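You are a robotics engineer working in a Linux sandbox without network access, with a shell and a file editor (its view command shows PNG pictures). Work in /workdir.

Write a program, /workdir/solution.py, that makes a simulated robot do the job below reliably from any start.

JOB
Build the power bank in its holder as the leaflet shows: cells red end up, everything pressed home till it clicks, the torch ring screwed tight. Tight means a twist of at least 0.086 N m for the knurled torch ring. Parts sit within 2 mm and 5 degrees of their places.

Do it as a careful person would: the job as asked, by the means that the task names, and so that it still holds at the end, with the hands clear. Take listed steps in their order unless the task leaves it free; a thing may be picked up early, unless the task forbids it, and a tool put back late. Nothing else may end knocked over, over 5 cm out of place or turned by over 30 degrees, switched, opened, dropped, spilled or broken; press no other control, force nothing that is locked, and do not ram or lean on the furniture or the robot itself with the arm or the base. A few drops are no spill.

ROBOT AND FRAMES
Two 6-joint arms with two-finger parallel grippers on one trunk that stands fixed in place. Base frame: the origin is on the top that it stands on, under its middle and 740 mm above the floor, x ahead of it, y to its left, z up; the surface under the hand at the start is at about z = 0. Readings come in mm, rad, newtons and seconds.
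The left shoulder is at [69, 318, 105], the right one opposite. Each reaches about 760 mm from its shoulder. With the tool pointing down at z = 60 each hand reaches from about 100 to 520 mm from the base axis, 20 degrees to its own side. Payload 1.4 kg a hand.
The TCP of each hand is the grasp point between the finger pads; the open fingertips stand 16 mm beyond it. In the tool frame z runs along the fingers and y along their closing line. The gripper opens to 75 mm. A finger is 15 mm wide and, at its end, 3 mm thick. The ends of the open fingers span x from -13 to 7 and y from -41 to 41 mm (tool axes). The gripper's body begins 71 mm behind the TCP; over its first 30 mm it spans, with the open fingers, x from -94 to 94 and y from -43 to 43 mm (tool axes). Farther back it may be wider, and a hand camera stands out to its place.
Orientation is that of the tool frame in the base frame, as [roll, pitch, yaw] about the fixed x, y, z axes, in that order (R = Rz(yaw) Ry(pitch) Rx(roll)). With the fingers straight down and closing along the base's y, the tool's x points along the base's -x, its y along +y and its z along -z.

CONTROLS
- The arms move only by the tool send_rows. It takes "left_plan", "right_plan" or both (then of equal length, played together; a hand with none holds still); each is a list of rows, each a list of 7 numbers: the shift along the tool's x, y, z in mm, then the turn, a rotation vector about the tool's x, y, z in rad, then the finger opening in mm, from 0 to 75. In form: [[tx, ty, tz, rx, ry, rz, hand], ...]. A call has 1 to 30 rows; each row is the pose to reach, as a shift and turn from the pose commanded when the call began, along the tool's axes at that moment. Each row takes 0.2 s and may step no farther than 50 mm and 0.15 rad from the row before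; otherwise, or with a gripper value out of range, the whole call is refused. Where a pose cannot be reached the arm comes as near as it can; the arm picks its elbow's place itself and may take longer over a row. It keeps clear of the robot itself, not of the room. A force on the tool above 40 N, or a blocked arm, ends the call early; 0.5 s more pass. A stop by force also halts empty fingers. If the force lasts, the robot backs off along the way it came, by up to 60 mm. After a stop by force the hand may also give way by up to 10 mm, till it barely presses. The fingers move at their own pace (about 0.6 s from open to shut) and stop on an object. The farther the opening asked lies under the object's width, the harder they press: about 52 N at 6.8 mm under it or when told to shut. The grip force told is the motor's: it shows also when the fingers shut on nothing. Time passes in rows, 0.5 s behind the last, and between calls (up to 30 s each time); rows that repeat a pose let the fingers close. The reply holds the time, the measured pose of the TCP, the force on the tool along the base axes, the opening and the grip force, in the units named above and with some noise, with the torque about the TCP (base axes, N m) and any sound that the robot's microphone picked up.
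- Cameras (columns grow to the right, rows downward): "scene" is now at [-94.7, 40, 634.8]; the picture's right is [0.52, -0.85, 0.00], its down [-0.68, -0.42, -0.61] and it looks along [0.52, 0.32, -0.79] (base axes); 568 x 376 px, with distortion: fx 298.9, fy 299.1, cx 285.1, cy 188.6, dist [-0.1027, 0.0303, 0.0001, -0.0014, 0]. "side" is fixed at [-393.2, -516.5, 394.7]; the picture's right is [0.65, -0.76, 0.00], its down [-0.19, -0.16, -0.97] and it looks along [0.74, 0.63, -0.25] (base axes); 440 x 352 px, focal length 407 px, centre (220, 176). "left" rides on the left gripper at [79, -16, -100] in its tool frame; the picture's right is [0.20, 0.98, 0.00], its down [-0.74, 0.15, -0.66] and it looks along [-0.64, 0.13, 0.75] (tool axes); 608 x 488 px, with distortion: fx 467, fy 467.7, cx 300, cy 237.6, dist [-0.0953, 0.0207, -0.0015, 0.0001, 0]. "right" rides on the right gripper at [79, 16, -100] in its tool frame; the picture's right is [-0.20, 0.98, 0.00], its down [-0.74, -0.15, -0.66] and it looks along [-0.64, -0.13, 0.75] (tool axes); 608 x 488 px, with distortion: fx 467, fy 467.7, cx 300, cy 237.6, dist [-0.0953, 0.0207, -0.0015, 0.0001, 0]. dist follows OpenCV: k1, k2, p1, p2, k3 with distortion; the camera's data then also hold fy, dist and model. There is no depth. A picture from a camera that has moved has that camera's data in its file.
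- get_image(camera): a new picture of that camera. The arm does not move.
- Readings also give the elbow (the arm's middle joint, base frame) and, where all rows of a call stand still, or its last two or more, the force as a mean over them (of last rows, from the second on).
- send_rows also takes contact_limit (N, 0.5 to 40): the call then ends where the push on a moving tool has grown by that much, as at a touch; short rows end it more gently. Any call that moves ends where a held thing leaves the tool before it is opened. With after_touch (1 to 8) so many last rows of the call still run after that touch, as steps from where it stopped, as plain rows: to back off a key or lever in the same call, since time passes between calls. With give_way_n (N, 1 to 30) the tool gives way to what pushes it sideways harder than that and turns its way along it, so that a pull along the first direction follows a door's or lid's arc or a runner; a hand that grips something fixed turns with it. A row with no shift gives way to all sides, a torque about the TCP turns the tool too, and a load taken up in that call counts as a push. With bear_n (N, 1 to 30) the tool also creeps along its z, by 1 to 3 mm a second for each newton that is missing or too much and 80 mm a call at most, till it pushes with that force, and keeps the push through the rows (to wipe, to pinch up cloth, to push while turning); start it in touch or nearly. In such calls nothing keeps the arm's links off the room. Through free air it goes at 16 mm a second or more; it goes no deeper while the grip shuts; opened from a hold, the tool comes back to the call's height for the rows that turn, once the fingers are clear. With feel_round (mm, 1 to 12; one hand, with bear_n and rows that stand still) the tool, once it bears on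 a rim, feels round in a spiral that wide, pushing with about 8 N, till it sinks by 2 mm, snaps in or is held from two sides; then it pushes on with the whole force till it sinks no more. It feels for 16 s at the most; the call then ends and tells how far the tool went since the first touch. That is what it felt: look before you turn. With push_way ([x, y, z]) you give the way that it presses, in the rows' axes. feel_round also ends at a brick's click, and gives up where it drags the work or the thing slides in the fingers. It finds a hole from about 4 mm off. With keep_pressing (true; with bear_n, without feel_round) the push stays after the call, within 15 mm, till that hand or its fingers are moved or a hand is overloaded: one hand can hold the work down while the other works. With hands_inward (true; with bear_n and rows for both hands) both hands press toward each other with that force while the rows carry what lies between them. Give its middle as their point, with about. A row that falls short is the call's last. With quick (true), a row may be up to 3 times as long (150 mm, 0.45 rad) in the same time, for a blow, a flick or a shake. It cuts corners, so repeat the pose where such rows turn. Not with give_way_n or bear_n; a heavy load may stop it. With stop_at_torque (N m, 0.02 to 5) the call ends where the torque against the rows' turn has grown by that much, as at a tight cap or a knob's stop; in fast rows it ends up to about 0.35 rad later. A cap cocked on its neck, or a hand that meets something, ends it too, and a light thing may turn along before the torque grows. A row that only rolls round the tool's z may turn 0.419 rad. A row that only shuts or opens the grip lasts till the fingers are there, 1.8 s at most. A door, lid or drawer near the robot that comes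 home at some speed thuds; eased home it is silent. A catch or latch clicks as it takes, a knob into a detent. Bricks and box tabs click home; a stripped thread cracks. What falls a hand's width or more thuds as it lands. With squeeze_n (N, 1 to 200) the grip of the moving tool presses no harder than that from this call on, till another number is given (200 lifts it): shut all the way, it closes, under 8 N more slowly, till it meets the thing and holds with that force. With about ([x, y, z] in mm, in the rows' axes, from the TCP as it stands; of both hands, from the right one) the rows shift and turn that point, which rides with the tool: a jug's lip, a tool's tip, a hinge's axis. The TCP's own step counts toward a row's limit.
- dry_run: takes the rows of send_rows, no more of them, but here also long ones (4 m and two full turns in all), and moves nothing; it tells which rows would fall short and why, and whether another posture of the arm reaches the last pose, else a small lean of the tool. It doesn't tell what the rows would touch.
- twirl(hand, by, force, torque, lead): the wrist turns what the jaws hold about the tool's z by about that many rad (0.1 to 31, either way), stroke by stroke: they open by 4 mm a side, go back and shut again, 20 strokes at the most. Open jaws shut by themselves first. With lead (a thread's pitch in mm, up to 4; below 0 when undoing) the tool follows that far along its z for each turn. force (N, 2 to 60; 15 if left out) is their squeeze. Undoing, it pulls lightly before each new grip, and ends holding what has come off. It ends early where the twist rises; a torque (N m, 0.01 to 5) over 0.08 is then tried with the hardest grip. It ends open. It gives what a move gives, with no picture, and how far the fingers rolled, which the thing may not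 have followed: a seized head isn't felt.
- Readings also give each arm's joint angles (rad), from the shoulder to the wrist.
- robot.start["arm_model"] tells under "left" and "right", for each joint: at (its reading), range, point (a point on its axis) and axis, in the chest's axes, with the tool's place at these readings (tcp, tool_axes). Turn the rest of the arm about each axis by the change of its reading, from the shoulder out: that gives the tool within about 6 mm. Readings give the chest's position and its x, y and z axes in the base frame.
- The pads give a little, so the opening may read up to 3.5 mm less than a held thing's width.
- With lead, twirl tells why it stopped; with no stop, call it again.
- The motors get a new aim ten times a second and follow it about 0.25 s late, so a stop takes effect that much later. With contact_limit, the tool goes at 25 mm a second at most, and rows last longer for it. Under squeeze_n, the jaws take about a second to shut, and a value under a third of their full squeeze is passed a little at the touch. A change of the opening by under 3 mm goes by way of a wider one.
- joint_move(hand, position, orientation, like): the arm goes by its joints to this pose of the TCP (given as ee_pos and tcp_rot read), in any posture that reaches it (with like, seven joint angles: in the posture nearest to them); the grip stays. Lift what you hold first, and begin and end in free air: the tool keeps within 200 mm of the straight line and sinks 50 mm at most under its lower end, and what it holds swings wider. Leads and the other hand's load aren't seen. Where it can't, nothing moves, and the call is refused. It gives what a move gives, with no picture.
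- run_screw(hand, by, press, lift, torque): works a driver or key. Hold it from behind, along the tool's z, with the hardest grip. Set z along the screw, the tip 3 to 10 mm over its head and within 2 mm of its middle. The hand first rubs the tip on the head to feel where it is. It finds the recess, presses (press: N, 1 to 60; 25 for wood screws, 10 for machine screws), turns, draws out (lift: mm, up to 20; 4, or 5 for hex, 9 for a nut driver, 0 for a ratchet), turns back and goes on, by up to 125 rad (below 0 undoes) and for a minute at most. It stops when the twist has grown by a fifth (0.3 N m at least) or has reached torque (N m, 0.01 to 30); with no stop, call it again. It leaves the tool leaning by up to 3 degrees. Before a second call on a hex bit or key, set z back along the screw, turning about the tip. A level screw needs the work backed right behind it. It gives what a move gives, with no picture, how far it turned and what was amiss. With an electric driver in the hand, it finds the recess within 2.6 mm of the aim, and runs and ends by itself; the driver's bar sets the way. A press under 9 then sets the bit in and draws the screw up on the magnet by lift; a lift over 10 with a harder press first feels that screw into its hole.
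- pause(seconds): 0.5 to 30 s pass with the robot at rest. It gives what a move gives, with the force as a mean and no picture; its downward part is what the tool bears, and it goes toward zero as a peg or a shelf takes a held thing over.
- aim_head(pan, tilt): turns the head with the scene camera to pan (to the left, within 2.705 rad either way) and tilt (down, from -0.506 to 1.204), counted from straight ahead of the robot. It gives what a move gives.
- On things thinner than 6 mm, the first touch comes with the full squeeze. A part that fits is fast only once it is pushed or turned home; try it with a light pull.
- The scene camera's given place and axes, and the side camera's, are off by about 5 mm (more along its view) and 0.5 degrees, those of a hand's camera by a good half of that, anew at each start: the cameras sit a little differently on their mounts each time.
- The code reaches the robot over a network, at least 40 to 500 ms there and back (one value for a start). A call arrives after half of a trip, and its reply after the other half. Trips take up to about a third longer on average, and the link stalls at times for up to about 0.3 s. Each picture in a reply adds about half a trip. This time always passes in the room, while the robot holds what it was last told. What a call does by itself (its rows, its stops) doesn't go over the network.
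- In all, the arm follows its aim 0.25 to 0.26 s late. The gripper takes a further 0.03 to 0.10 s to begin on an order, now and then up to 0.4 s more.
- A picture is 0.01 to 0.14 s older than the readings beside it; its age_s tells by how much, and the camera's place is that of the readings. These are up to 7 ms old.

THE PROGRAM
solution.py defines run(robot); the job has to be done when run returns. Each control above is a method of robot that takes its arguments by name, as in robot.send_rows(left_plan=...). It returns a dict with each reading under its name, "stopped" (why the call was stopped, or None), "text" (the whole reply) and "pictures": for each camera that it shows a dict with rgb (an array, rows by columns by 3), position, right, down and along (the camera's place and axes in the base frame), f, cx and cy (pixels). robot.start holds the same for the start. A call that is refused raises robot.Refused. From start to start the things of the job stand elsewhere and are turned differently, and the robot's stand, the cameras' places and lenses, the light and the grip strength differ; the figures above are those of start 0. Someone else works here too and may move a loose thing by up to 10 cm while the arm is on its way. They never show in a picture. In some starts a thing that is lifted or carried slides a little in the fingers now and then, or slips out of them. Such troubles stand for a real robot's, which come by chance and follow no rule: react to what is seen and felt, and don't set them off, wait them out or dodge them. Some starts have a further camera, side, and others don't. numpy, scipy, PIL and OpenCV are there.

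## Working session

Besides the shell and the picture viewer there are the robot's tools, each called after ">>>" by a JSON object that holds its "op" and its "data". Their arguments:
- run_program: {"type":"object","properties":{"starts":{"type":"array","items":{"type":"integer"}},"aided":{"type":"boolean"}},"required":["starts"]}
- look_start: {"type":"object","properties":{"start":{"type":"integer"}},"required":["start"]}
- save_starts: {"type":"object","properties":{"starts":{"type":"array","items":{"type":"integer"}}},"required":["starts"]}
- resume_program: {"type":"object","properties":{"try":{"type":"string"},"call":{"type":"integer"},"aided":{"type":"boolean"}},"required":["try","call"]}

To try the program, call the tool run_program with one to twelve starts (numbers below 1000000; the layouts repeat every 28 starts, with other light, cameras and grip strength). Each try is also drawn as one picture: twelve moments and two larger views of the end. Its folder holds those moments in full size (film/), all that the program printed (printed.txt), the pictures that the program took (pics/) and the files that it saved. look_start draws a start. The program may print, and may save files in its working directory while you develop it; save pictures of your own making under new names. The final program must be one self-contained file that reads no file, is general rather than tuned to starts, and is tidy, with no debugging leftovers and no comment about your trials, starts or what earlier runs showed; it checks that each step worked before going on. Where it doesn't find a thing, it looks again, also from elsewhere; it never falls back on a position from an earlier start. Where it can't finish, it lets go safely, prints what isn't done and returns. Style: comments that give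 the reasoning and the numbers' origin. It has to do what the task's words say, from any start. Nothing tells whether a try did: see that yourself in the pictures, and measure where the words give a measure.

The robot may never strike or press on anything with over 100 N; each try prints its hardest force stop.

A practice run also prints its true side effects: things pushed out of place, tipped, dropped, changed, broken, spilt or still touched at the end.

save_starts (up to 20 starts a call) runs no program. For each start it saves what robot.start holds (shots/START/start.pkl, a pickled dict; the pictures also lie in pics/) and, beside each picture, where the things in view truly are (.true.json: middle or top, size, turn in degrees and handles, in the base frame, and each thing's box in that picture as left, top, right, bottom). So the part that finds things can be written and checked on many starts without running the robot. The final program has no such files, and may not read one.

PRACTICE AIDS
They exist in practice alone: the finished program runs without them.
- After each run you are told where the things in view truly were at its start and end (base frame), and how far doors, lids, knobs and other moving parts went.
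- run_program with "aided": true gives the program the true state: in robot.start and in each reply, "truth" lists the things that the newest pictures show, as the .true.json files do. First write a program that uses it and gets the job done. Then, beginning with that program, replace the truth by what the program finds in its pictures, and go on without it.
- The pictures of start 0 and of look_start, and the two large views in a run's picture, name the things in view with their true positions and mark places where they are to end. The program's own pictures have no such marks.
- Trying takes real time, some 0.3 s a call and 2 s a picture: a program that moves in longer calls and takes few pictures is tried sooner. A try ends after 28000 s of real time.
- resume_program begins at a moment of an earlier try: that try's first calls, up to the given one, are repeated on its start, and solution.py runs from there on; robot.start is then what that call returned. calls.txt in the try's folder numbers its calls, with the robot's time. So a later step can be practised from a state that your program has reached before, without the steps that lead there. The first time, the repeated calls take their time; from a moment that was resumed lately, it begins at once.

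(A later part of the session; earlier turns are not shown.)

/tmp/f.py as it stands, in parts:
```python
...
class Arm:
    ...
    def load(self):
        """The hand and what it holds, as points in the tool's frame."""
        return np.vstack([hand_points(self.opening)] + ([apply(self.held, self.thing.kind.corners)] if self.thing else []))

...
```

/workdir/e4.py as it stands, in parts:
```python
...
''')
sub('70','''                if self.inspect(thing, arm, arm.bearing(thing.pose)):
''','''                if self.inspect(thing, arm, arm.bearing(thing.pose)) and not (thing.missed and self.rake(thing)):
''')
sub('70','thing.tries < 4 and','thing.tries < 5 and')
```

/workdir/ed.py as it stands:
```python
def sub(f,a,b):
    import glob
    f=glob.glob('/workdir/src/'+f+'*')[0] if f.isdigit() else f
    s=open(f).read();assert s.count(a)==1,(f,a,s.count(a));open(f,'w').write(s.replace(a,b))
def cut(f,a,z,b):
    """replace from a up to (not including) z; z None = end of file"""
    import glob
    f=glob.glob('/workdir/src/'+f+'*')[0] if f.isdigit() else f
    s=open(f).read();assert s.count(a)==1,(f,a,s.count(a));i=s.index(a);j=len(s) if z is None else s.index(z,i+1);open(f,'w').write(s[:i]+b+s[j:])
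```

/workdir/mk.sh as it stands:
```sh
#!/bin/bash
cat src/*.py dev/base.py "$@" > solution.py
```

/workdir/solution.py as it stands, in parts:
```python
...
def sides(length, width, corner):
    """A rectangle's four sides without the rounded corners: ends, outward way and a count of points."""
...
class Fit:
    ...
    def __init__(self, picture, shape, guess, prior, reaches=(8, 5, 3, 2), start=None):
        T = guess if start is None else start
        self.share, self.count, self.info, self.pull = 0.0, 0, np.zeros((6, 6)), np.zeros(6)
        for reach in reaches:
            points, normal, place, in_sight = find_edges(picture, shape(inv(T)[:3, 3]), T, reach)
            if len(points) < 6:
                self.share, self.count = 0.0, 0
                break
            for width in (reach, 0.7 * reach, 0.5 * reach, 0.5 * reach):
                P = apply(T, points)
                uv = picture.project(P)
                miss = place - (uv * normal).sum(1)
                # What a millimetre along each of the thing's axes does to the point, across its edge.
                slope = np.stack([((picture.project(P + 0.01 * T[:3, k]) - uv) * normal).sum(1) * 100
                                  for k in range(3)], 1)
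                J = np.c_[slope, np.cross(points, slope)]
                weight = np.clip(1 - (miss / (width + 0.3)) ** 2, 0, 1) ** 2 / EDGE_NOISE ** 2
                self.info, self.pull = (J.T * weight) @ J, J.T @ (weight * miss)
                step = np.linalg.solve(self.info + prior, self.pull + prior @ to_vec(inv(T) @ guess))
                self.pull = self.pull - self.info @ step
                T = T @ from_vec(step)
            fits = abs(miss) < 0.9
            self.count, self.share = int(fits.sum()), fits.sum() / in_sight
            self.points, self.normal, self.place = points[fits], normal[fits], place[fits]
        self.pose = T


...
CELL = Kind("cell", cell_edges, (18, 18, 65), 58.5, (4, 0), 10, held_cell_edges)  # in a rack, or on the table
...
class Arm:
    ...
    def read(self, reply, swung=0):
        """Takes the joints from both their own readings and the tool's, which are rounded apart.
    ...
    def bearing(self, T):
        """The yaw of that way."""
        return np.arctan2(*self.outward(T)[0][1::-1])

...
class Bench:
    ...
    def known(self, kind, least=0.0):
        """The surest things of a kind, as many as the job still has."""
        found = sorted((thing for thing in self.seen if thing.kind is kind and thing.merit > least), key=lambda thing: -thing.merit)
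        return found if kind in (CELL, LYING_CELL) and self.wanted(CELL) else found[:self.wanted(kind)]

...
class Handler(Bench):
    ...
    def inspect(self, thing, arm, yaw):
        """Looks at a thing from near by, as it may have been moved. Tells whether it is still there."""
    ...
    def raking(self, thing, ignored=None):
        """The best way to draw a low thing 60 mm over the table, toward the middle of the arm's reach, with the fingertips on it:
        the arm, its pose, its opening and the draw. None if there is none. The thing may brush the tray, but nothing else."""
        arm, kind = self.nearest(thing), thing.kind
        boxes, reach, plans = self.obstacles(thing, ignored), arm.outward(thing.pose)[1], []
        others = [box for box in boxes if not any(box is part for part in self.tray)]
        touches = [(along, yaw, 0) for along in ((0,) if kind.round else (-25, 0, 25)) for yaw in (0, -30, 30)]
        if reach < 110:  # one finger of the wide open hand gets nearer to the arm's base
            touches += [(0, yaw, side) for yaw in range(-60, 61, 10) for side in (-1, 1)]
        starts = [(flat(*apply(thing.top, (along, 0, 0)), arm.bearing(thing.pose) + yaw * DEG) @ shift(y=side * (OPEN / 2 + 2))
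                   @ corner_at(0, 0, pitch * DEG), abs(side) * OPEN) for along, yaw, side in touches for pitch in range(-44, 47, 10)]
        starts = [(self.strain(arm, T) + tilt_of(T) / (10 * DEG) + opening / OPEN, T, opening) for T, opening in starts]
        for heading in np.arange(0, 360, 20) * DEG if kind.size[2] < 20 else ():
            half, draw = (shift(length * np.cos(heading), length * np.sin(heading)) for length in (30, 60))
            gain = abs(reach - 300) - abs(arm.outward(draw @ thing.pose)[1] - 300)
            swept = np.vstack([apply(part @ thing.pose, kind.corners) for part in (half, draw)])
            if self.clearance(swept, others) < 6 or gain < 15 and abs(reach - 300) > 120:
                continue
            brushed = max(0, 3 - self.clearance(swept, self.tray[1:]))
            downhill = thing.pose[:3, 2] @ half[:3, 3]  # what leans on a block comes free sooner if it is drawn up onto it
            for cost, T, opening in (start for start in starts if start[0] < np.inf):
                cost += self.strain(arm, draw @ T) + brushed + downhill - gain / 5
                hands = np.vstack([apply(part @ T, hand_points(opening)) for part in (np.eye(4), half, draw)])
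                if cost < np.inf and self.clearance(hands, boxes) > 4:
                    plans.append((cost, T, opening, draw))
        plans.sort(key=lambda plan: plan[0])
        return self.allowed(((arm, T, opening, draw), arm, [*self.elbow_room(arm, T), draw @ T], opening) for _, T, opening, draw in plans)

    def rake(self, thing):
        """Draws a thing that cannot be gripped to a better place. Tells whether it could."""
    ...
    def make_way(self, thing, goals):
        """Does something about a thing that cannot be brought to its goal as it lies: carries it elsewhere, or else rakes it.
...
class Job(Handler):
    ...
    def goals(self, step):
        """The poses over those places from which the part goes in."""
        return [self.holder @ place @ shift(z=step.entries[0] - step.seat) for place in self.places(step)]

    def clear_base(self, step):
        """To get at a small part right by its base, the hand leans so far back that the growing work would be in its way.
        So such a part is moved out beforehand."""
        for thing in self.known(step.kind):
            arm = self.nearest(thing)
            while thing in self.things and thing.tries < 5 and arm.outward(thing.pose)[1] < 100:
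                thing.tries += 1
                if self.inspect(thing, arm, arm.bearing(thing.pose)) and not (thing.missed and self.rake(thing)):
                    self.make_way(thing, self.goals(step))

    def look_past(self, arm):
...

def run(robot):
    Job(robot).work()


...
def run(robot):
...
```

```bash
cd /workdir && cp -r src src_050 && python - <<'EOF'
from ed import *
sub('60','''        others = [box for box in boxes if not any(box is part for part in self.tray)]
''','''        others = [box for box in boxes if not any(box is part for part in self.tray)]
        boxes += [(cell.pose, CELL.size + (24, 24, 6)) for cell in self.known(CELL) if cell is not ignored]  # a touch topples them
''')
sub('70','''                if self.inspect(thing, arm, arm.bearing(thing.pose)) and not (thing.missed and self.rake(thing)):
                    self.make_way(thing, self.goals(step))
''','''                if self.inspect(thing, arm, arm.bearing(thing.pose)):
                    if not (thing.missed and self.rake(thing)):
                        self.make_way(thing, self.goals(step))
                    self.inspect(thing, arm, arm.bearing(thing.pose))
''')
sub('20','''self.points, self.normal, self.place = points[fits], normal[fits], place[fits]
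''','''self.points, self.normal, self.place = points[fits], normal[fits], place[fits] #D
''')
EOF
cat > head.txt <<'EOF'
"""Builds the power bank in its holder, in the leaflet's order, and screws the torch ring tight.

The parts go in with about a millimetre of play, while the arms' readings are off by millimetres and degrees. So:
1. The scene camera finds the holder, and each hand that can reach it looks at it from several sides.
   That gives the holder's pose and the errors of the arm and of its camera together.
2. The hand cameras look over the table and find each part by its edges and colours.
3. Each part is looked at again just before it is gripped, as someone may have moved it, and is measured in
   the fingers and against the work before it is lowered, as it may have slid.
4. A part counts as home when its catch was heard to take, or when it is seen or felt at its place.
   After a trouble the hand gets clear, looks for the part again and repeats the step.

Lengths are in mm and angles in rad, unless a comment says degrees.
"""
EOF
cat > final.sh <<'EOF'
#!/bin/bash
python - <<'PY'
import glob,re
text=open('head.txt').read()+''.join(l for f in sorted(glob.glob('src/*.py')) for l in open(f) if not l.rstrip().endswith('#D'))
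open('solution.py','w').write(re.sub(r'\n{4,}','\n\n\n',text).rstrip()+'\n')
PY
EOF
chmod +x final.sh && ./final.sh && python chk.py solution.py; python -c "import solution; print('ok')"; wc solution.py; grep -n -i -E "\b(log|keep|truly|vec)\(|truth|pickle|open\(|trial|layout|start [0-9]|run [0-9]|debug" solution.py | cut -c1-160; grep -n "print(" solution.py | cut -c1-150; grep -n "#D$" src/*.py | cut -c1-150
```

```text
undefined set()
unused names {'_', '__init__', 'run'}
unused attrs set()
 local seated_reflector_edges {'eye'}
 local search {'score'}
ok
  2390  18243 133913 solution.py
281:    log = np.log(rgb + 12)
629:        """How far (rad) each joint is from its end at this tool pose, as read and in truth; below 0 out of reach.
1105:    blue = np.log(sample(picture.smooth, uv)[..., 2] + 12)
1145:            log = np.log(sample(self.picture.smooth, uv) + 12)
1226:    log, eye = np.log(picture.smooth + 12), picture.pose[:3, 3]
2358:                print(f"Trying again, as {trouble}.")
2373:            print("The power bank is built and the torch ring is tight." + " But a catch was not heard to take." * (not self.fast()))
2375:            print(f"Stopped, as {trouble}. Not done:", ", ".join(step.kind.name for step in steps) or "a last press on the cover")
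2386:                print(f"The hand is not clear yet, as {trouble}.")
src/20_cam.py:171:            self.points, self.normal, self.place = points[fits], normal[fits], place[fits] #D
src/45_move.py:187:        LOG[-1][3]['follow'] = (rows[-1], self.q, moves[-1], last - rows[-1], self.hand, free)  #D
src/45_move.py:329:        log(" lined", tries, off * [1, 1, 57.3])  #D
src/45_move.py:355:            log("  down", (self.pose - T)[:3, 3])  #D
src/50_find.py:40:        log("holder?", vec(found[-1][1]), round(scores.max(0)[at], 2), round(fit.share, 2))  #D
src/55_bench.py:122:        log("errors", arm.hand, (arm.model.errors / arm.model.SIGMA).round(1), vec(self.holder))  #D
src/55_bench.py:137:        fingers = fit.share  #D
src/55_bench.py:141:        keep(arm, picture, "holder", fit=fit.pose)  #D
src/55_bench.py:142:        log("cal", round(fingers, 2), round(fit.share, 2), fit.count, vec(inv(guess) @ fit.pose))  #D
src/55_bench.py:266:                    keep(view[0], picture, "survey")  #D
src/55_bench.py:267:            log(" surveyed", [len(self.known(kind)) for kind in counts])  #D
src/55_bench.py:290:        keep(arm, picture, "fix", fit=fit.pose, built=[(t.kind.name, t.pose) for t in self.built])  #D
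src/55_bench.py:291:        log(" fix", round(fit.share, 2), fit.count, vec(inv(guess) @ fit.pose), "sd", np.sqrt(np.diag(np.linalg.inv(fit.info + pri
src/60_plan.py:164:        before = thing.pose  #D
src/60_plan.py:166:        keep(arm, picture, thing.kind.name, fit=inv(picture.pose) @ thing.pose)  #D
src/60_plan.py:167:        log(" inspect", there, vec(thing.pose), "moved", (thing.pose - before)[:3, 3], "things", len(self.things))  #D
src/60_plan.py:182:            keep(arm, pictures[-1], "stray")  #D
src/60_plan.py:186:            log("  examine", len(found), len(views), middle)  #D
src/60_plan.py:200:        log(" examined", cell.kind.name, cell.merit, middle, vec(cell.pose), truly(shift(*middle), CELL))  #D
src/60_plan.py:211:        keep(arm, picture, kind.name, fit=fit.pose)  #D
src/60_plan.py:212:        log(" close", round(fit.share, 2), fit.count, vec(inv(pose) @ picture.pose @ fit.pose))  #D
src/60_plan.py:221:        log(" grip", round(grip.cost, 1), arm.hand, vec(grip.hold @ shift(z=16.6) @ DOWN), grip.opening, "q", arm.joints(thing.pose
src/60_plan.py:243:        log(" at", vec(inv(grip.hold) @ hold))  #D
src/60_plan.py:270:        log(" table", arm.lowest - pose[2, 3], arm.lowest)  #D
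src/60_plan.py:282:            keep(arm, picture, kind.name, fit=fit.pose)  #D
src/60_plan.py:283:            log(" held", round(fit.share, 2), fit.count, vec(inv(guess) @ fit.pose), arm.width)  #D
src/60_plan.py:322:        log(" put down", vec(inv(spot) @ thing.pose), vec(spot), truly(spot @ TOPPLED, CELL))  #D
src/60_plan.py:400:            log(" rake", thing.kind.name, vec(T @ TIP @ DOWN), opening, draw[:2, 3])  #D
src/60_plan.py:413:        log(" make way", thing.kind.name)  #D
src/70_job.py:122:                log(" tilted", tilt_of(inv(aim) @ trimmed) / DEG, self.sunk(arm, goal))  #D
src/70_job.py:126:                log(" entered", vec(inv(goal) @ arm.pose @ arm.held))  #D
src/70_job.py:132:            log(" entered", vec(inv(goal) @ arm.pose @ arm.held), self.fast(1))  #D
src/70_job.py:135:            log(" MISSED")  #D
src/70_job.py:170:            before = arm.pose @ TIP  #D
src/70_job.py:173:            log(" pressed", (inv(self.holder) @ before)[:3, 3], "to", (inv(self.holder) @ arm.pose @ TIP)[:3, 3], self.fast())  #D
src/70_job.py:192:            log("  drag", way, short)  #D
src/70_job.py:212:        keep(self.busy, picture, kind.name, fit=fit.pose)  #D
src/70_job.py:213:        log(" measure", kind.name, round(fit.share, 2), vec(inv(guess) @ fit.pose), truly(self.holder @ part.pose, kind) if kind is 
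src/70_job.py:248:                    log(" pushed", force, vec(inv(self.holder @ place) @ arm.pose @ arm.held), self.fast(1))  #D
src/70_job.py:251:            log(" eased out")  #D
src/70_job.py:344:        self.again = take_hold, arc, hold  #D
src/70_job.py:351:                log("  borne", np.array(borne), vec(inv(hold(90)) @ arm.pose), arm.width)  #D
src/70_job.py:359:                log("  turned", angle, round(felt, 2), vec(inv(hold(angle)) @ arm.pose), arm.reply[arm.hand + "_wrist_torque"], arm.
src/70_job.py:378:                log("TROUBLE", trouble if isinstance(trouble, Trouble) else "BUG " + repr(trouble), [(f.name, f.lineno) for f in tra
src/70_job.py:389:            log(' '.join(f"{t.kind.name[:4]}({t.pose[0,3]:.0f},{t.pose[1,3]:.0f},{t.pose[2,3]:.0f};{yaw_of(t.pose)/DEG:.0f})" for t 
src/70_job.py:390:            pickle.dump((self.holder, [(t.kind.name, t.pose) for t in self.things]), open('things.pkl', 'wb'))  #D
src/70_job.py:394:                log("===", steps[0].kind.name, "t", max(a.reply["clock"] for a in self.arms), "call", self.robot.n)  #D
```

```bash
cd /workdir && python - <<'EOF'
from ed import *
sub('70','''def run(robot):
''','''def run(robot):
    cv2.setNumThreads(1)  # the pictures are small, and idle threads would only add processor time, in which the world goes on
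''')
EOF
./final.sh && python chk.py solution.py && python -c "import solution; print('ok')" && tail -8 solution.py && head -24 solution.py && cp solution.py final_051.py
```

```text
undefined set()
unused names {'run', '_', '__init__'}
unused attrs set()
 local seated_reflector_edges {'eye'}
 local search {'score'}
ok
                return self.park()
            except Exception as trouble:
                print(f"The hand is not clear yet, as {trouble}.")


def run(robot):
    cv2.setNumThreads(1)  # the pictures are small, and idle threads would only add processor time, in which the world goes on
    Job(robot).work()
"""Builds the power bank in its holder, in the leaflet's order, and screws the torch ring tight.

The parts go in with about a millimetre of play, while the arms' readings are off by millimetres and degrees. So:
1. The scene camera finds the holder, and each hand that can reach it looks at it from several sides.
   That gives the holder's pose and the errors of the arm and of its camera together.
2. The hand cameras look over the table and find each part by its edges and colours.
3. Each part is looked at again just before it is gripped, as someone may have moved it, and is measured in
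   the fingers and against the work before it is lowered, as it may have slid.
4. A part counts as home when its catch was heard to take, or when it is seen or felt at its place.
   After a trouble the hand gets clear, looks for the part again and repeats the step.

Lengths are in mm and angles in rad, unless a comment says degrees.
"""
import collections
import functools
import itertools

import numpy as np
import cv2
from scipy.spatial.transform import Rotation

# ----------------------------------------------------------------------------
# Poses. A pose is a 4 x 4 matrix, in mm.
# ----------------------------------------------------------------------------
```

>>> {"op": "run_program", "data": {"starts": [112,113,114,115,116,117,118,119,120,121,122,123]}}

```text
start 112: the program ran to its end; ended at 1311 s after 783 calls; force stops 0; side effects: none; picture: runs/051_start112/film.png
truly, at the start (base frame, mm): blue contact plate middle [378.0, 539.0, 13.0], turned -83.0 degrees; red contact plate middle [451.0, 546.0, 13.0], turned -87.0 degrees; torch reflector middle [549.0, 168.0, 5.0], turned 77.0 degrees; grey cell spacer middle [184.0, 348.0, 5.0], turned -113.0 degrees; lithium cell middle [266.0, 230.0, 33.0], turned 7.0 degrees; lithium cell middle [261.0, 136.0, 37.0], turned -43.0 degrees; lithium cell middle [261.0, 96.0, 37.0], turned 4.0 degrees; lithium cell middle [261.0, 56.0, 37.0], turned 51.0 degrees; lithium cell middle [160.0, -40.0, 33.0], turned -10.0 degrees; lithium cell middle [404.0, 355.0, 33.0], turned 62.0 degrees; lithium cell middle [362.0, 174.0, 37.0], turned 68.0 degrees; lithium cell middle [373.0, 136.0, 37.0], turned 115.0 degrees; lithium cell middle [385.0, 97.0, 37.0], turned 162.0 degrees; lithium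 cell middle [396.0, 59.0, 37.0], turned -151.0 degrees; orange cell spacer middle [156.0, 134.0, 8.0], turned 58.0 degrees; power bank board middle [198.0, 473.0, 7.0], turned 143.0 degrees
truly, at the end (base frame, mm): blue contact plate middle [315.0, 330.0, 12.0], turned -90.0 degrees; torch reflector middle [315.0, 330.0, 103.0], turned 106.0 degrees; grey cell spacer middle [315.0, 330.0, 18.0], turned -90.0 degrees; lithium cell middle [326.0, 372.0, 45.0], turned 115.0 degrees; lithium cell middle [325.0, 309.0, 45.0], turned 116.0 degrees; lithium cell middle [305.0, 372.0, 45.0], turned 154.0 degrees; lithium cell middle [305.0, 351.0, 45.0], turned -169.0 degrees; lithium cell middle [304.0, 309.0, 45.0], turned -148.0 degrees; lithium cell middle [326.0, 351.0, 45.0], turned -157.0 degrees; lithium cell middle [325.0, 330.0, 45.0], turned -146.0 degrees; lithium cell middle [325.0, 288.0, 45.0], turned 157.0 degrees; lithium cell middle [304.0, 330.0, 45.0], turned -167.0 degrees; lithium cell middle [304.0, 288.0, 45.0], turned -131.0 degrees; orange cell spacer middle [315.0, 330.0, 78.0], turned -91.0 degrees; power bank board middle [315.0, 330.0, 90.0], turned -90.0 degrees; blue metal sleeve middle [315.0, 330.0, 53.0], turned 90.0 degrees
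Trying again, as the arm was stopped: stopped in row 7 (left hand): the held thing left the tool; the commanded pose is now the measured one.
The power bank is built and the torch ring is tight.

start 113: the program ran to its end; ended at 1461 s after 838 calls; force stops 0; side effects: none; picture: runs/051_start113/film.png
truly, at the start (base frame, mm): blue contact plate middle [361.0, 130.0, 13.0], turned -88.0 degrees; red contact plate middle [435.0, 130.0, 13.0], turned -92.0 degrees; torch reflector middle [240.0, -418.0, 5.0], turned 93.0 degrees; grey cell spacer middle [158.0, 170.0, 5.0], turned -150.0 degrees; lithium cell middle [192.0, -175.0, 37.0], turned -97.0 degrees; lithium cell middle [187.0, -215.0, 37.0], turned -50.0 degrees; lithium cell middle [183.0, -255.0, 37.0], turned -3.0 degrees; lithium cell middle [178.0, -295.0, 37.0], turned 44.0 degrees; lithium cell middle [345.0, -349.0, 33.0], turned -7.0 degrees; lithium cell middle [367.0, -146.0, 33.0], turned 91.0 degrees; lithium cell middle [255.0, -217.0, 37.0], turned 59.0 degrees; lithium cell middle [261.0, -257.0, 37.0], turned 106.0 degrees; lithium cell middle [267.0, -296.0, 37.0], turned 153.0 degrees; lithium cell middle [273.0, -336.0, 37.0], turned -160.0 degrees; orange cell spacer middle [419.0, -235.0, 8.0], turned -94.0 degrees; power bank board middle [192.0, 29.0, 7.0], turned -39.0 degrees
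truly, at the end (base frame, mm): blue contact plate middle [315.0, -70.0, 12.0], turned -90.0 degrees; red contact plate middle [315.0, -70.0, 81.0], turned -90.0 degrees; torch reflector middle [315.0, -70.0, 103.0], turned 155.0 degrees; grey cell spacer middle [315.0, -70.0, 18.0], turned -90.0 degrees; lithium cell middle [325.0, -70.0, 45.0], turned -51.0 degrees; lithium cell middle [325.0, -112.0, 45.0], turned 7.0 degrees; lithium cell middle [304.0, -91.0, 45.0], turned 97.0 degrees; lithium cell middle [304.0, -112.0, 45.0], turned 163.0 degrees; lithium cell middle [304.0, -70.0, 45.0], turned 93.0 degrees; lithium cell middle [326.0, -28.0, 45.0], turned 154.0 degrees; lithium cell middle [326.0, -49.0, 45.0], turned 142.0 degrees; lithium cell middle [325.0, -91.0, 45.0], turned -176.0 degrees; lithium cell middle [305.0, -28.0, 45.0], turned -118.0 degrees; lithium cell middle [305.0, -49.0, 45.0], turned -60.0 degrees; orange cell spacer middle [315.0, -70.0, 78.0], turned -90.0 degrees; power bank board middle [315.0, -70.0, 90.0], turned -90.0 degrees
The power bank is built and the torch ring is tight.

start 114: the program ran to its end; ended at 1478 s after 768 calls; force stops 0; side effects: none; picture: runs/051_start114/film.png
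truly, at the start (base frame, mm): blue contact plate middle [312.0, 569.0, 13.0], turned -72.0 degrees; red contact plate middle [384.0, 589.0, 13.0], turned -76.0 degrees; torch reflector middle [209.0, -44.0, 5.0], turned -111.0 degrees; grey cell spacer middle [92.0, 533.0, 5.0], turned -103.0 degrees; lithium cell middle [130.0, 193.0, 37.0], turned -68.0 degrees; lithium cell middle [145.0, 156.0, 37.0], turned -21.0 degrees; lithium cell middle [160.0, 119.0, 37.0], turned 26.0 degrees; lithium cell middle [175.0, 81.0, 37.0], turned 73.0 degrees; lithium cell middle [355.0, 10.0, 33.0], turned 61.0 degrees; lithium cell middle [445.0, 313.0, 33.0], turned 32.0 degrees; lithium cell middle [444.0, 117.0, 33.0], turned -99.0 degrees; lithium cell middle [315.0, 143.0, 37.0], turned 100.0 degrees; lithium cell middle [317.0, 103.0, 37.0], turned 147.0 degrees; lithium cell middle [318.0, 63.0, 37.0], turned -166.0 degrees; orange cell spacer middle [390.0, 343.0, 8.0], turned -96.0 degrees; power bank board middle [193.0, 471.0, 7.0], turned -4.0 degrees
truly, at the end (base frame, mm): blue contact plate middle [315.0, 330.0, 12.0], turned -90.0 degrees; red contact plate middle [315.0, 330.0, 81.0], turned -91.0 degrees; torch reflector middle [315.0, 330.0, 103.0], turned -106.0 degrees; grey cell spacer middle [315.0, 330.0, 18.0], turned -91.0 degrees; lithium cell middle [325.0, 288.0, 45.0], turned 51.0 degrees; lithium cell middle [325.0, 309.0, 45.0], turned 129.0 degrees; lithium cell middle [305.0, 372.0, 45.0], turned 178.0 degrees; lithium cell middle [305.0, 351.0, 45.0], turned -134.0 degrees; lithium cell middle [304.0, 288.0, 45.0], turned -58.0 degrees; lithium cell middle [326.0, 372.0, 45.0], turned -149.0 degrees; lithium cell middle [304.0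, 309.0, 45.0], turned 122.0 degrees; lithium cell middle [326.0, 351.0, 45.0], turned -108.0 degrees; lithium cell middle [325.0, 330.0, 45.0], turned -56.0 degrees; lithium cell middle [304.0, 330.0, 45.0], turned 42.0 degrees; orange cell spacer middle [315.0, 330.0, 78.0], turned -91.0 degrees; power bank board middle [315.0, 330.0, 90.0], turned 90.0 degrees
Trying again, as the cover is not where it was.
The power bank is built and the torch ring is tight.

start 115: the program ran to its end; ended at 1297 s after 806 calls; force stops 0; side effects: none; picture: runs/051_start115/film.png
truly, at the start (base frame, mm): blue contact plate middle [361.0, 530.0, 13.0], turned -88.0 degrees; red contact plate middle [435.0, 530.0, 13.0], turned -92.0 degrees; torch reflector middle [509.0, 237.0, 5.0], turned -67.0 degrees; grey cell spacer middle [201.0, 658.0, 5.0], turned 93.0 degrees; lithium cell middle [245.0, 256.0, 37.0], turned -106.0 degrees; lithium cell middle [234.0, 217.0, 37.0], turned -59.0 degrees; lithium cell middle [223.0, 179.0, 37.0], turned -12.0 degrees; lithium cell middle [212.0, 141.0, 37.0], turned 35.0 degrees; lithium cell middle [189.0, 0.0, 33.0], turned -125.0 degrees; lithium cell middle [227.0, 347.0, 33.0], turned 68.0 degrees; lithium cell middle [367.0, 142.0, 33.0], turned 90.0 degrees; lithium cell middle [314.0, 92.0, 37.0], turned 94.0 degrees; lithium cell middle [311.0, 52.0, 37.0], turned 141.0 degrees; lithium cell middle [308.0, 12.0, 37.0], turned -172.0 degrees; orange cell spacer middle [430.0, 196.0, 8.0], turned -75.0 degrees; power bank board middle [169.0, 434.0, 7.0], turned -98.0 degrees
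truly, at the end (base frame, mm): blue contact plate middle [315.0, 330.0, 12.0], turned -90.0 degrees; red contact plate middle [315.0, 330.0, 81.0], turned -90.0 degrees; torch reflector middle [315.0, 330.0, 103.0], turned -88.0 degrees; grey cell spacer middle [315.0, 330.0, 18.0], turned 90.0 degrees; lithium cell middle [326.0, 351.0, 45.0], turned -31.0 degrees; lithium cell middle [325.0, 330.0, 45.0], turned 43.0 degrees; lithium cell middle [325.0, 309.0, 45.0], turned 101.0 degrees; lithium cell middle [325.0, 288.0, 45.0], turned 172.0 degrees; lithium cell middle [304.0, 288.0, 45.0], turned 147.0 degrees; lithium cell middle [326.0, 372.0, 45.0], turned 144.0 degrees; lithium cell middle [305.0, 372.0, 45.0], turned 102.0 degrees; lithium cell middle [305.0, 351.0, 45.0], turned 119.0 degrees; lithium cell middle [304.0, 330.0, 45.0], turned 171.0 degrees; lithium cell middle [304.0, 309.0, 45.0], turned -137.0 degrees; orange cell spacer middle [315.0, 330.0, 78.0], turned 90.0 degrees; power bank board middle [315.0, 330.0, 90.0], turned -90.0 degrees
Trying again, as the arm was stopped: stopped in row 12 (left hand): the held thing left the tool; the commanded pose is now the measured one.
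The power bank is built and the torch ring is tight.

start 116: the program ran to its end; ended at 835 s after 517 calls; force stops 0; side effects: none; picture: runs/051_start116/film.png
truly, at the start (base frame, mm): blue contact plate middle [374.0, 534.0, 13.0], turned -87.0 degrees; red contact plate middle [448.0, 535.0, 13.0], turned -91.0 degrees; torch reflector middle [193.0, 231.0, 5.0], turned 72.0 degrees; grey cell spacer middle [211.0, 442.0, 5.0], turned -180.0 degrees; lithium cell middle [271.0, 221.0, 37.0], turned -90.0 degrees; lithium cell middle [271.0, 181.0, 37.0], turned -43.0 degrees; lithium cell middle [271.0, 141.0, 37.0], turned 4.0 degrees; lithium cell middle [210.0, 102.0, 33.0], turned -76.0 degrees; lithium cell middle [160.0, -7.0, 33.0], turned -154.0 degrees; lithium cell middle [443.0, 230.0, 33.0], turned 151.0 degrees; lithium cell middle [380.0, 195.0, 33.0], turned 151.0 degrees; lithium cell middle [330.0, 115.0, 37.0], turned 98.0 degrees; lithium cell middle [330.0, 75.0, 37.0], turned 145.0 degrees; lithium cell middle [393.0, 49.0, 33.0], turned -32.0 degrees; orange cell spacer middle [436.0, 359.0, 8.0], turned -108.0 degrees; power bank board middle [250.0, 533.0, 7.0], turned 137.0 degrees
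truly, at the end (base frame, mm): blue contact plate middle [315.0, 330.0, 12.0], turned -90.0 degrees; red contact plate middle [315.0, 330.0, 81.0], turned -90.0 degrees; torch reflector middle [193.0, 231.0, 5.0], turned 72.0 degrees; grey cell spacer middle [315.0, 330.0, 18.0], turned -90.0 degrees; lithium cell middle [326.0, 372.0, 45.0], turned 7.0 degrees; lithium cell middle [326.0, 351.0, 45.0], turned 48.0 degrees; lithium cell middle [326.0, 309.0, 45.0], turned 132.0 degrees; lithium cell middle [326.0, 288.0, 45.0], turned 68.0 degrees; lithium cell middle [305.0, 309.0, 45.0], turned 53.0 degrees; lithium cell middle [305.0, 351.0, 45.0], turned 146.0 degrees; lithium cell middle [326.0, 330.0, 45.0], turned 170.0 degrees; lithium cell middle [305.0, 372.0, 45.0], turned 148.0 degrees; lithium cell middle [305.0, 330.0, 45.0], turned -174.0 degrees; lithium cell middle [305.0, 288.0, 45.0], turned -9.0 degrees; orange cell spacer middle [315.0, 330.0, 78.0], turned -90.0 degrees; power bank board middle [315.0, 330.0, 90.0], turned 90.0 degrees
Trying again, as the sleeve cannot be gripped where it lies.
Trying again, as the sleeve cannot be gripped where it lies.
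Trying again, as the sleeve cannot be gripped where it lies.
Trying again, as the sleeve cannot be gripped where it lies.
Stopped, as the sleeve cannot be gripped where it lies. Not done: sleeve, cover, reflector, torch ring

start 117: the program ran to its end; ended at 842 s after 2385 calls; force stops 0; side effects: none; picture: runs/051_start117/film.png
truly, at the start (base frame, mm): blue contact plate middle [362.0, 656.0, 13.0], turned -90.0 degrees; red contact plate middle [436.0, 653.0, 13.0], turned -94.0 degrees; torch reflector middle [406.0, 141.0, 5.0], turned 126.0 degrees; grey cell spacer middle [154.0, 707.0, 5.0], turned -63.0 degrees; lithium cell middle [265.0, 255.0, 37.0], turned -91.0 degrees; lithium cell middle [264.0, 215.0, 37.0], turned -44.0 degrees; lithium cell middle [146.0, 291.0, 33.0], turned -4.0 degrees; lithium cell middle [213.0, 233.0, 33.0], turned 70.0 degrees; lithium cell middle [123.0, 126.0, 33.0], turned 127.0 degrees; lithium cell middle [424.0, 356.0, 33.0], turned -99.0 degrees; lithium cell middle [329.0, 226.0, 37.0], turned 57.0 degrees; lithium cell middle [333.0, 186.0, 37.0], turned 104.0 degrees; lithium cell middle [337.0, 146.0, 37.0], turned 151.0 degrees; lithium cell middle [411.0, 84.0, 33.0], turned -161.0 degrees; orange cell spacer middle [413.0, 245.0, 8.0], turned -86.0 degrees; power bank board middle [519.0, 718.0, 11.0], turned 111.0 degrees
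truly, at the end (base frame, mm): blue contact plate middle [314.0, 430.0, 12.0], turned -90.0 degrees; red contact plate middle [436.0, 653.0, 13.0], turned -94.0 degrees; torch reflector middle [406.0, 141.0, 5.0], turned 126.0 degrees; grey cell spacer middle [315.0, 430.0, 18.0], turned -90.0 degrees; lithium cell middle [325.0, 451.0, 45.0], turned 11.0 degrees; lithium cell middle [325.0, 409.0, 45.0], turned 68.0 degrees; lithium cell middle [146.0, 291.0, 33.0], turned -4.0 degrees; lithium cell middle [325.0, 388.0, 45.0], turned -177.0 degrees; lithium cell middle [304.0, 430.0, 45.0], turned -73.0 degrees; lithium cell middle [325.0, 472.0, 45.0], turned -93.0 degrees; lithium cell middle [325.0, 430.0, 45.0], turned 147.0 degrees; lithium cell middle [304.0, 472.0, 45.0], turned -173.0 degrees; lithium cell middle [304.0, 451.0, 45.0], turned -90.0 degrees; lithium cell middle [304.0, 409.0, 45.0], turned 65.0 degrees; orange cell spacer middle [413.0, 245.0, 8.0], turned -86.0 degrees; power bank board middle [519.0, 718.0, 11.0], turned 111.0 degrees
Trying again, as the cell cannot be gripped where it lies.
Trying again, as the cell cannot be gripped where it lies.
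Trying again, as the cell cannot be gripped where it lies.
Trying again, as the cell cannot be gripped where it lies.
Stopped, as the cell cannot be gripped where it lies. Not done: cell, orange cell spacer, red contact plate, board, sleeve, cover, reflector, torch ring

start 118: the program ran to its end; ended at 1376 s after 800 calls; force stops 0; side effects: none; picture: runs/051_start118/film.png
truly, at the start (base frame, mm): blue contact plate middle [348.0, 161.0, 13.0], turned -106.0 degrees; red contact plate middle [418.0, 139.0, 13.0], turned -110.0 degrees; torch reflector middle [461.0, -176.0, 5.0], turned -55.0 degrees; grey cell spacer middle [228.0, -20.0, 5.0], turned -115.0 degrees; lithium cell middle [241.0, -140.0, 33.0], turned -141.0 degrees; lithium cell middle [266.0, -265.0, 37.0], turned -39.0 degrees; lithium cell middle [269.0, -305.0, 37.0], turned 8.0 degrees; lithium cell middle [272.0, -345.0, 37.0], turned 55.0 degrees; lithium cell middle [167.0, -254.0, 33.0], turned 59.0 degrees; lithium cell middle [504.0, -161.0, 33.0], turned 11.0 degrees; lithium cell middle [330.0, -245.0, 37.0], turned 51.0 degrees; lithium cell middle [330.0, -285.0, 37.0], turned 98.0 degrees; lithium cell middle [330.0, -325.0, 37.0], turned 145.0 degrees; lithium cell middle [374.0, -408.0, 33.0], turned 23.0 degrees; orange cell spacer middle [403.0, -184.0, 8.0], turned -92.0 degrees; power bank board middle [113.0, -13.0, 7.0], turned -77.0 degrees
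truly, at the end (base frame, mm): blue contact plate middle [315.0, -70.0, 12.0], turned -90.0 degrees; red contact plate middle [315.0, -70.0, 81.0], turned -90.0 degrees; torch reflector middle [315.0, -70.0, 103.0], turned -46.0 degrees; grey cell spacer middle [315.0, -70.0, 18.0], turned -90.0 degrees; lithium cell middle [326.0, -28.0, 45.0], turned -94.0 degrees; lithium cell middle [326.0, -70.0, 45.0], turned 41.0 degrees; lithium cell middle [325.0, -112.0, 45.0], turned 100.0 degrees; lithium cell middle [305.0, -49.0, 45.0], turned 157.0 degrees; lithium cell middle [304.0, -91.0, 45.0], turned 155.0 degrees; lithium cell middle [304.0, -112.0, 45.0], turned 83.0 degrees; lithium cell middle [326.0, -49.0, 45.0], turned 144.0 degrees; lithium cell middle [325.0, -91.0, 45.0], turned -175.0 degrees; lithium cell middle [305.0, -28.0, 45.0], turned -120.0 degrees; lithium cell middle [304.0, -70.0, 45.0], turned -169.0 degrees; orange cell spacer middle [315.0, -70.0, 78.0], turned -90.0 degrees; power bank board middle [315.0, -70.0, 90.0], turned -90.0 degrees
The power bank is built and the torch ring is tight.

start 119: the program ran to its end; ended at 1558 s after 899 calls; force stops 0; side effects: none; picture: runs/051_start119/film.png
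truly, at the start (base frame, mm): blue contact plate middle [353.0, 572.0, 13.0], turned -83.0 degrees; red contact plate middle [426.0, 579.0, 13.0], turned -87.0 degrees; torch reflector middle [376.0, -37.0, 5.0], turned 169.0 degrees; grey cell spacer middle [145.0, 509.0, 5.0], turned 16.0 degrees; lithium cell middle [162.0, 218.0, 37.0], turned -65.0 degrees; lithium cell middle [179.0, 182.0, 37.0], turned -18.0 degrees; lithium cell middle [196.0, 146.0, 37.0], turned 29.0 degrees; lithium cell middle [212.0, 109.0, 37.0], turned 76.0 degrees; lithium cell middle [227.0, 12.0, 33.0], turned 163.0 degrees; lithium cell middle [330.0, 195.0, 37.0], turned 4.0 degrees; lithium cell middle [400.0, 257.0, 33.0], turned 110.0 degrees; lithium cell middle [330.0, 115.0, 37.0], turned 98.0 degrees; lithium cell middle [330.0, 75.0, 37.0], turned 145.0 degrees; lithium cell middle [330.0, 35.0, 37.0], turned -168.0 degrees; orange cell spacer middle [407.0, 149.0, 8.0], turned -90.0 degrees; power bank board middle [384.0, 377.0, 7.0], turned -90.0 degrees
truly, at the end (base frame, mm): blue contact plate middle [315.0, 330.0, 12.0], turned -91.0 degrees; red contact plate middle [315.0, 330.0, 81.0], turned -90.0 degrees; torch reflector middle [315.0, 330.0, 103.0], turned -177.0 degrees; grey cell spacer middle [315.0, 330.0, 18.0], turned 90.0 degrees; lithium cell middle [305.0, 351.0, 45.0], turned 30.0 degrees; lithium cell middle [325.0, 330.0, 45.0], turned 128.0 degrees; lithium cell middle [325.0, 309.0, 45.0], turned -179.0 degrees; lithium cell middle [305.0, 372.0, 45.0], turned -145.0 degrees; lithium cell middle [304.0, 309.0, 45.0], turned -48.0 degrees; lithium cell middle [326.0, 372.0, 45.0], turned 113.0 degrees; lithium cell middle [326.0,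 351.0, 45.0], turned -110.0 degrees; lithium cell middle [325.0, 288.0, 45.0], turned -109.0 degrees; lithium cell middle [304.0, 330.0, 45.0], turned -27.0 degrees; lithium cell middle [304.0, 288.0, 45.0], turned 71.0 degrees; orange cell spacer middle [315.0, 330.0, 78.0], turned 90.0 degrees; power bank board middle [315.0, 330.0, 90.0], turned 89.0 degrees
The power bank is built and the torch ring is tight.

start 120: the program ran to its end; ended at 1265 s after 726 calls; force stops 0; side effects: none; picture: runs/051_start120/film.png
truly, at the start (base frame, mm): blue contact plate middle [361.0, 530.0, 13.0], turned -88.0 degrees; red contact plate middle [435.0, 530.0, 13.0], turned -92.0 degrees; torch reflector middle [351.0, -10.0, 5.0], turned -121.0 degrees; grey cell spacer middle [187.0, 375.0, 5.0], turned -83.0 degrees; lithium cell middle [263.0, 234.0, 37.0], turned -88.0 degrees; lithium cell middle [265.0, 194.0, 37.0], turned -41.0 degrees; lithium cell middle [266.0, 154.0, 37.0], turned 6.0 degrees; lithium cell middle [194.0, 209.0, 33.0], turned 86.0 degrees; lithium cell middle [212.0, 14.0, 33.0], turned -96.0 degrees; lithium cell middle [399.0, 295.0, 33.0], turned -133.0 degrees; lithium cell middle [437.0, 221.0, 33.0], turned -150.0 degrees; lithium cell middle [328.0, 139.0, 37.0], turned 97.0 degrees; lithium cell middle [327.0, 99.0, 37.0], turned 144.0 degrees; lithium cell middle [431.0, -24.0, 33.0], turned 33.0 degrees; orange cell spacer middle [421.0, 121.0, 8.0], turned -120.0 degrees; power bank board middle [216.0, 515.0, 7.0], turned 58.0 degrees
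truly, at the end (base frame, mm): blue contact plate middle [315.0, 330.0, 12.0], turned -90.0 degrees; red contact plate middle [315.0, 330.0, 81.0], turned -91.0 degrees; torch reflector middle [315.0, 330.0, 103.0], turned -49.0 degrees; grey cell spacer middle [315.0, 330.0, 18.0], turned -90.0 degrees; lithium cell middle [326.0, 351.0, 45.0], turned 6.0 degrees; lithium cell middle [325.0, 330.0, 45.0], turned 47.0 degrees; lithium cell middle [325.0, 288.0, 45.0], turned 132.0 degrees; lithium cell middle [325.0, 309.0, 45.0], turned -164.0 degrees; lithium cell middle [304.0, 309.0, 45.0], turned 56.0 degrees; lithium cell middle [326.0, 372.0, 45.0], turned -87.0 degrees; lithium cell middle [304.0, 351.0, 45.0], turned -138.0 degrees; lithium cell middle [305.0, 372.0, 45.0], turned -172.0 degrees; lithium cell middle [304.0, 330.0, 45.0], turned -134.0 degrees; lithium cell middle [304.0, 288.0, 45.0], turned 165.0 degrees; orange cell spacer middle [315.0, 330.0, 78.0], turned -90.0 degrees; power bank board middle [315.0, 330.0, 90.0], turned 90.0 degrees
The power bank is built and the torch ring is tight.

start 121: the program ran to its end; ended at 1458 s after 739 calls; force stops 0; side effects: none; picture: runs/051_start121/film.png
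truly, at the start (base frame, mm): blue contact plate middle [325.0, 554.0, 13.0], turned -88.0 degrees; red contact plate middle [399.0, 553.0, 13.0], turned -92.0 degrees; torch reflector middle [399.0, 10.0, 5.0], turned -39.0 degrees; grey cell spacer middle [191.0, 391.0, 5.0], turned -27.0 degrees; lithium cell middle [226.0, 300.0, 33.0], turned 151.0 degrees; lithium cell middle [175.0, 197.0, 37.0], turned -50.0 degrees; lithium cell middle [170.0, 158.0, 37.0], turned -3.0 degrees; lithium cell middle [165.0, 118.0, 37.0], turned 44.0 degrees; lithium cell middle [262.0, 14.0, 33.0], turned -16.0 degrees; lithium cell middle [322.0, 197.0, 37.0], turned 5.0 degrees; lithium cell middle [456.0, 167.0, 33.0], turned -4.0 degrees; lithium cell middle [324.0, 117.0, 37.0], turned 99.0 degrees; lithium cell middle [325.0, 77.0, 37.0], turned 146.0 degrees; lithium cell middle [326.0, 37.0, 37.0], turned -167.0 degrees; orange cell spacer middle [405.0, 120.0, 8.0], turned 90.0 degrees; power bank board middle [506.0, 405.0, 7.0], turned -108.0 degrees
truly, at the end (base frame, mm): blue contact plate middle [315.0, 330.0, 12.0], turned -90.0 degrees; red contact plate middle [315.0, 330.0, 81.0], turned -91.0 degrees; torch reflector middle [315.0, 330.0, 103.0], turned 17.0 degrees; grey cell spacer middle [315.0, 330.0, 18.0], turned 90.0 degrees; lithium cell middle [326.0, 372.0, 45.0], turned -119.0 degrees; lithium cell middle [325.0, 330.0, 45.0], turned 113.0 degrees; lithium cell middle [325.0, 288.0, 45.0], turned 155.0 degrees; lithium cell middle [305.0, 372.0, 45.0], turned -165.0 degrees; lithium cell middle [304.0, 330.0, 45.0], turned -171.0 degrees; lithium cell middle [326.0, 351.0, 45.0], turned 118.0 degrees; lithium cell middle [304.0, 288.0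, 45.0], turned -151.0 degrees; lithium cell middle [325.0, 309.0, 45.0], turned -105.0 degrees; lithium cell middle [305.0, 351.0, 45.0], turned -23.0 degrees; lithium cell middle [304.0, 309.0, 45.0], turned 57.0 degrees; orange cell spacer middle [315.0, 330.0, 78.0], turned -91.0 degrees; power bank board middle [315.0, 330.0, 90.0], turned -91.0 degrees
The power bank is built and the torch ring is tight.

start 122: the program ran to its end; ended at 1568 s after 848 calls; force stops 0; side effects: none; picture: runs/051_start122/film.png
truly, at the start (base frame, mm): blue contact plate middle [329.0, 591.0, 13.0], turned -91.0 degrees; red contact plate middle [403.0, 587.0, 13.0], turned -95.0 degrees; torch reflector middle [110.0, 202.0, 5.0], turned -51.0 degrees; grey cell spacer middle [210.0, 280.0, 5.0], turned 105.0 degrees; lithium cell middle [255.0, 146.0, 37.0], turned -88.0 degrees; lithium cell middle [256.0, 106.0, 37.0], turned -41.0 degrees; lithium cell middle [257.0, 66.0, 37.0], turned 6.0 degrees; lithium cell middle [162.0, 58.0, 33.0], turned -177.0 degrees; lithium cell middle [177.0, 99.0, 33.0], turned 98.0 degrees; lithium cell middle [307.0, 217.0, 33.0], turned -58.0 degrees; lithium cell middle [414.0, 106.0, 33.0], turned -98.0 degrees; lithium cell middle [319.0, 84.0, 37.0], turned 101.0 degrees; lithium cell middle [321.0, 44.0, 37.0], turned 148.0 degrees; lithium cell middle [323.0, 4.0, 37.0], turned -165.0 degrees; orange cell spacer middle [431.0, 10.0, 8.0], turned 41.0 degrees; power bank board middle [188.0, 563.0, 7.0], turned -101.0 degrees
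truly, at the end (base frame, mm): blue contact plate middle [315.0, 330.0, 12.0], turned -90.0 degrees; red contact plate middle [315.0, 330.0, 81.0], turned -91.0 degrees; torch reflector middle [315.0, 330.0, 103.0], turned 103.0 degrees; grey cell spacer middle [315.0, 330.0, 18.0], turned -90.0 degrees; lithium cell middle [326.0, 351.0, 45.0], turned 70.0 degrees; lithium cell middle [326.0, 330.0, 45.0], turned 123.0 degrees; lithium cell middle [325.0, 288.0, 45.0], turned 148.0 degrees; lithium cell middle [305.0, 351.0, 45.0], turned -19.0 degrees; lithium cell middle [305.0, 372.0, 45.0], turned -97.0 degrees; lithium cell middle [326.0, 372.0, 45.0], turned 51.0 degrees; lithium cell middle [304.0, 309.0, 45.0], turned -84.0 degrees; lithium cell middle [325.0, 309.0, 45.0], turned -70.0 degrees; lithium cell middle [304.0, 330.0, 45.0], turned -167.0 degrees; lithium cell middle [304.0, 288.0, 45.0], turned -131.0 degrees; power bank board middle [315.0, 330.0, 90.0], turned -91.0 degrees; blue metal sleeve middle [315.0, 330.0, 53.0], turned -90.0 degrees
Trying again, as the arm was stopped: stopped in row 7 (left hand): the held thing left the tool; the commanded pose is now the measured one.
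Trying again, as the orange cell spacer is not where it was.
The power bank is built and the torch ring is tight.

start 123: the program ran to its end; ended at 2097 s after 1260 calls; force stops 0; side effects: none; picture: runs/051_start123/film.png
truly, at the start (base frame, mm): blue contact plate middle [361.0, 530.0, 13.0], turned -88.0 degrees; red contact plate middle [435.0, 530.0, 13.0], turned -92.0 degrees; torch reflector middle [440.0, -20.0, 5.0], turned 129.0 degrees; grey cell spacer middle [179.0, 549.0, 5.0], turned -155.0 degrees; lithium cell middle [260.0, 195.0, 37.0], turned -90.0 degrees; lithium cell middle [260.0, 155.0, 37.0], turned -43.0 degrees; lithium cell middle [260.0, 115.0, 37.0], turned 4.0 degrees; lithium cell middle [99.0, 106.0, 33.0], turned 93.0 degrees; lithium cell middle [173.0, 19.0, 33.0], turned 171.0 degrees; lithium cell middle [394.0, 330.0, 33.0], turned -81.0 degrees; lithium cell middle [409.0, 136.0, 33.0], turned -1.0 degrees; lithium cell middle [314.0, 104.0, 37.0], turned 101.0 degrees; lithium cell middle [316.0, 64.0, 37.0], turned 148.0 degrees; lithium cell middle [390.0, 54.0, 33.0], turned 37.0 degrees; orange cell spacer middle [197.0, 315.0, 8.0], turned 27.0 degrees; power bank board middle [505.0, 596.0, 11.0], turned 84.0 degrees
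truly, at the end (base frame, mm): blue contact plate middle [315.0, 330.0, 12.0], turned -90.0 degrees; red contact plate middle [315.0, 330.0, 81.0], turned -90.0 degrees; torch reflector middle [315.0, 330.0, 103.0], turned 35.0 degrees; lithium cell middle [326.0, 351.0, 45.0], turned -3.0 degrees; lithium cell middle [325.0, 330.0, 45.0], turned 112.0 degrees; lithium cell middle [304.0, 288.0, 45.0], turned 153.0 degrees; lithium cell middle [305.0, 351.0, 45.0], turned -114.0 degrees; lithium cell middle [304.0, 330.0, 45.0], turned -31.0 degrees; lithium cell middle [326.0, 372.0, 45.0], turned 3.0 degrees; lithium cell middle [325.0, 288.0, 45.0], turned -156.0 degrees; lithium cell middle [325.0, 309.0, 45.0], turned -102.0 degrees; lithium cell middle [305.0, 372.0, 45.0], turned -30.0 degrees; lithium cell middle [304.0, 309.0, 45.0], turned -91.0 degrees; orange cell spacer middle [315.0, 330.0, 78.0], turned 90.0 degrees; power bank board middle [315.0, 330.0, 90.0], turned 90.0 degrees; blue metal sleeve middle [315.0, 330.0, 53.0], turned 90.0 degrees
Trying again, as the arm was stopped: stopped in row 7 (left hand): the held thing left the tool; the commanded pose is now the measured one.
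Trying again, as the arm was stopped: stopped in row 7 (left hand): the held thing left the tool; the commanded pose is now the measured one.
Trying again, as the fingers missed the cover.
Trying again, as the torch ring does not go in.
The power bank is built and the torch ring is tight.
```

```bash
cd /workdir; ls runs/051_start116 runs/051_start116/pics | head -20; ls runs/051_start116/pics | wc -l; tail -32 runs/051_start116/calls.txt | cut -c1-200; python - <<'EOF'
import json,glob
for s in (4,5):
    seen={}
    for f in glob.glob(f'shots/{s}/**/*.true.json',recursive=True):
        d=json.load(open(f))
        for t in (d if isinstance(d,list) else d.get('things',d.get('truth',[]))):
            if any(k in t['name'] for k in ('sleeve','top','ring')): seen[t['name']]=(t.get('centre'),t.get('yaw'))
    print(s,seen)
EOF
ls -d runs/*_start{4,32,60,88,5,33,61,89}
```

```text
runs/051_start116:
calls.txt
film
film.png
pics
printed.txt
solution.py

runs/051_start116/pics:
000_left.json
000_left.png
000_right.json
000_right.png
000_scene.json
000_scene.png
000_side.json
000_side.png
005_left.json
005_left.png
010_right.json
242
486 761.6 s send_rows
487 764.2 s send_rows
488 766.9 s send_rows
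489 768.0 s send_rows
490 768.7 s dry_run
491 771.2 s send_rows
492 771.4 s get_image
493 772.8 s dry_run
494 779.5 s send_rows
495 780.6 s send_rows
496 780.8 s get_image
497 784.8 s dry_run
498 786.0 s dry_run
499 789.5 s send_rows
500 789.7 s get_image
501 791.4 s dry_run
502 796.2 s send_rows
503 796.4 s get_image
504 801.9 s dry_run
505 803.6 s send_rows
506 803.8 s get_image
507 809.2 s dry_run
508 810.9 s send_rows
509 811.0 s get_image
510 816.2 s dry_run
511 818.0 s send_rows
512 818.2 s get_image
513 822.9 s dry_run
514 824.5 s send_rows
515 824.7 s get_image
516 828.9 s dry_run
517 835.0 s send_rows
4 {}
5 {}
runs/007_start5
runs/021_start33
runs/025_start4
runs/028_start33
runs/041_start5
runs/042_start4
runs/042_start5
runs/043_start4
runs/046_start88
runs/046_start89ls: cannot access 'runs/*_start32': No such file or directory
ls: cannot access 'runs/*_start60': No such file or directory
ls: cannot access 'runs/*_start61': No such file or directory
```

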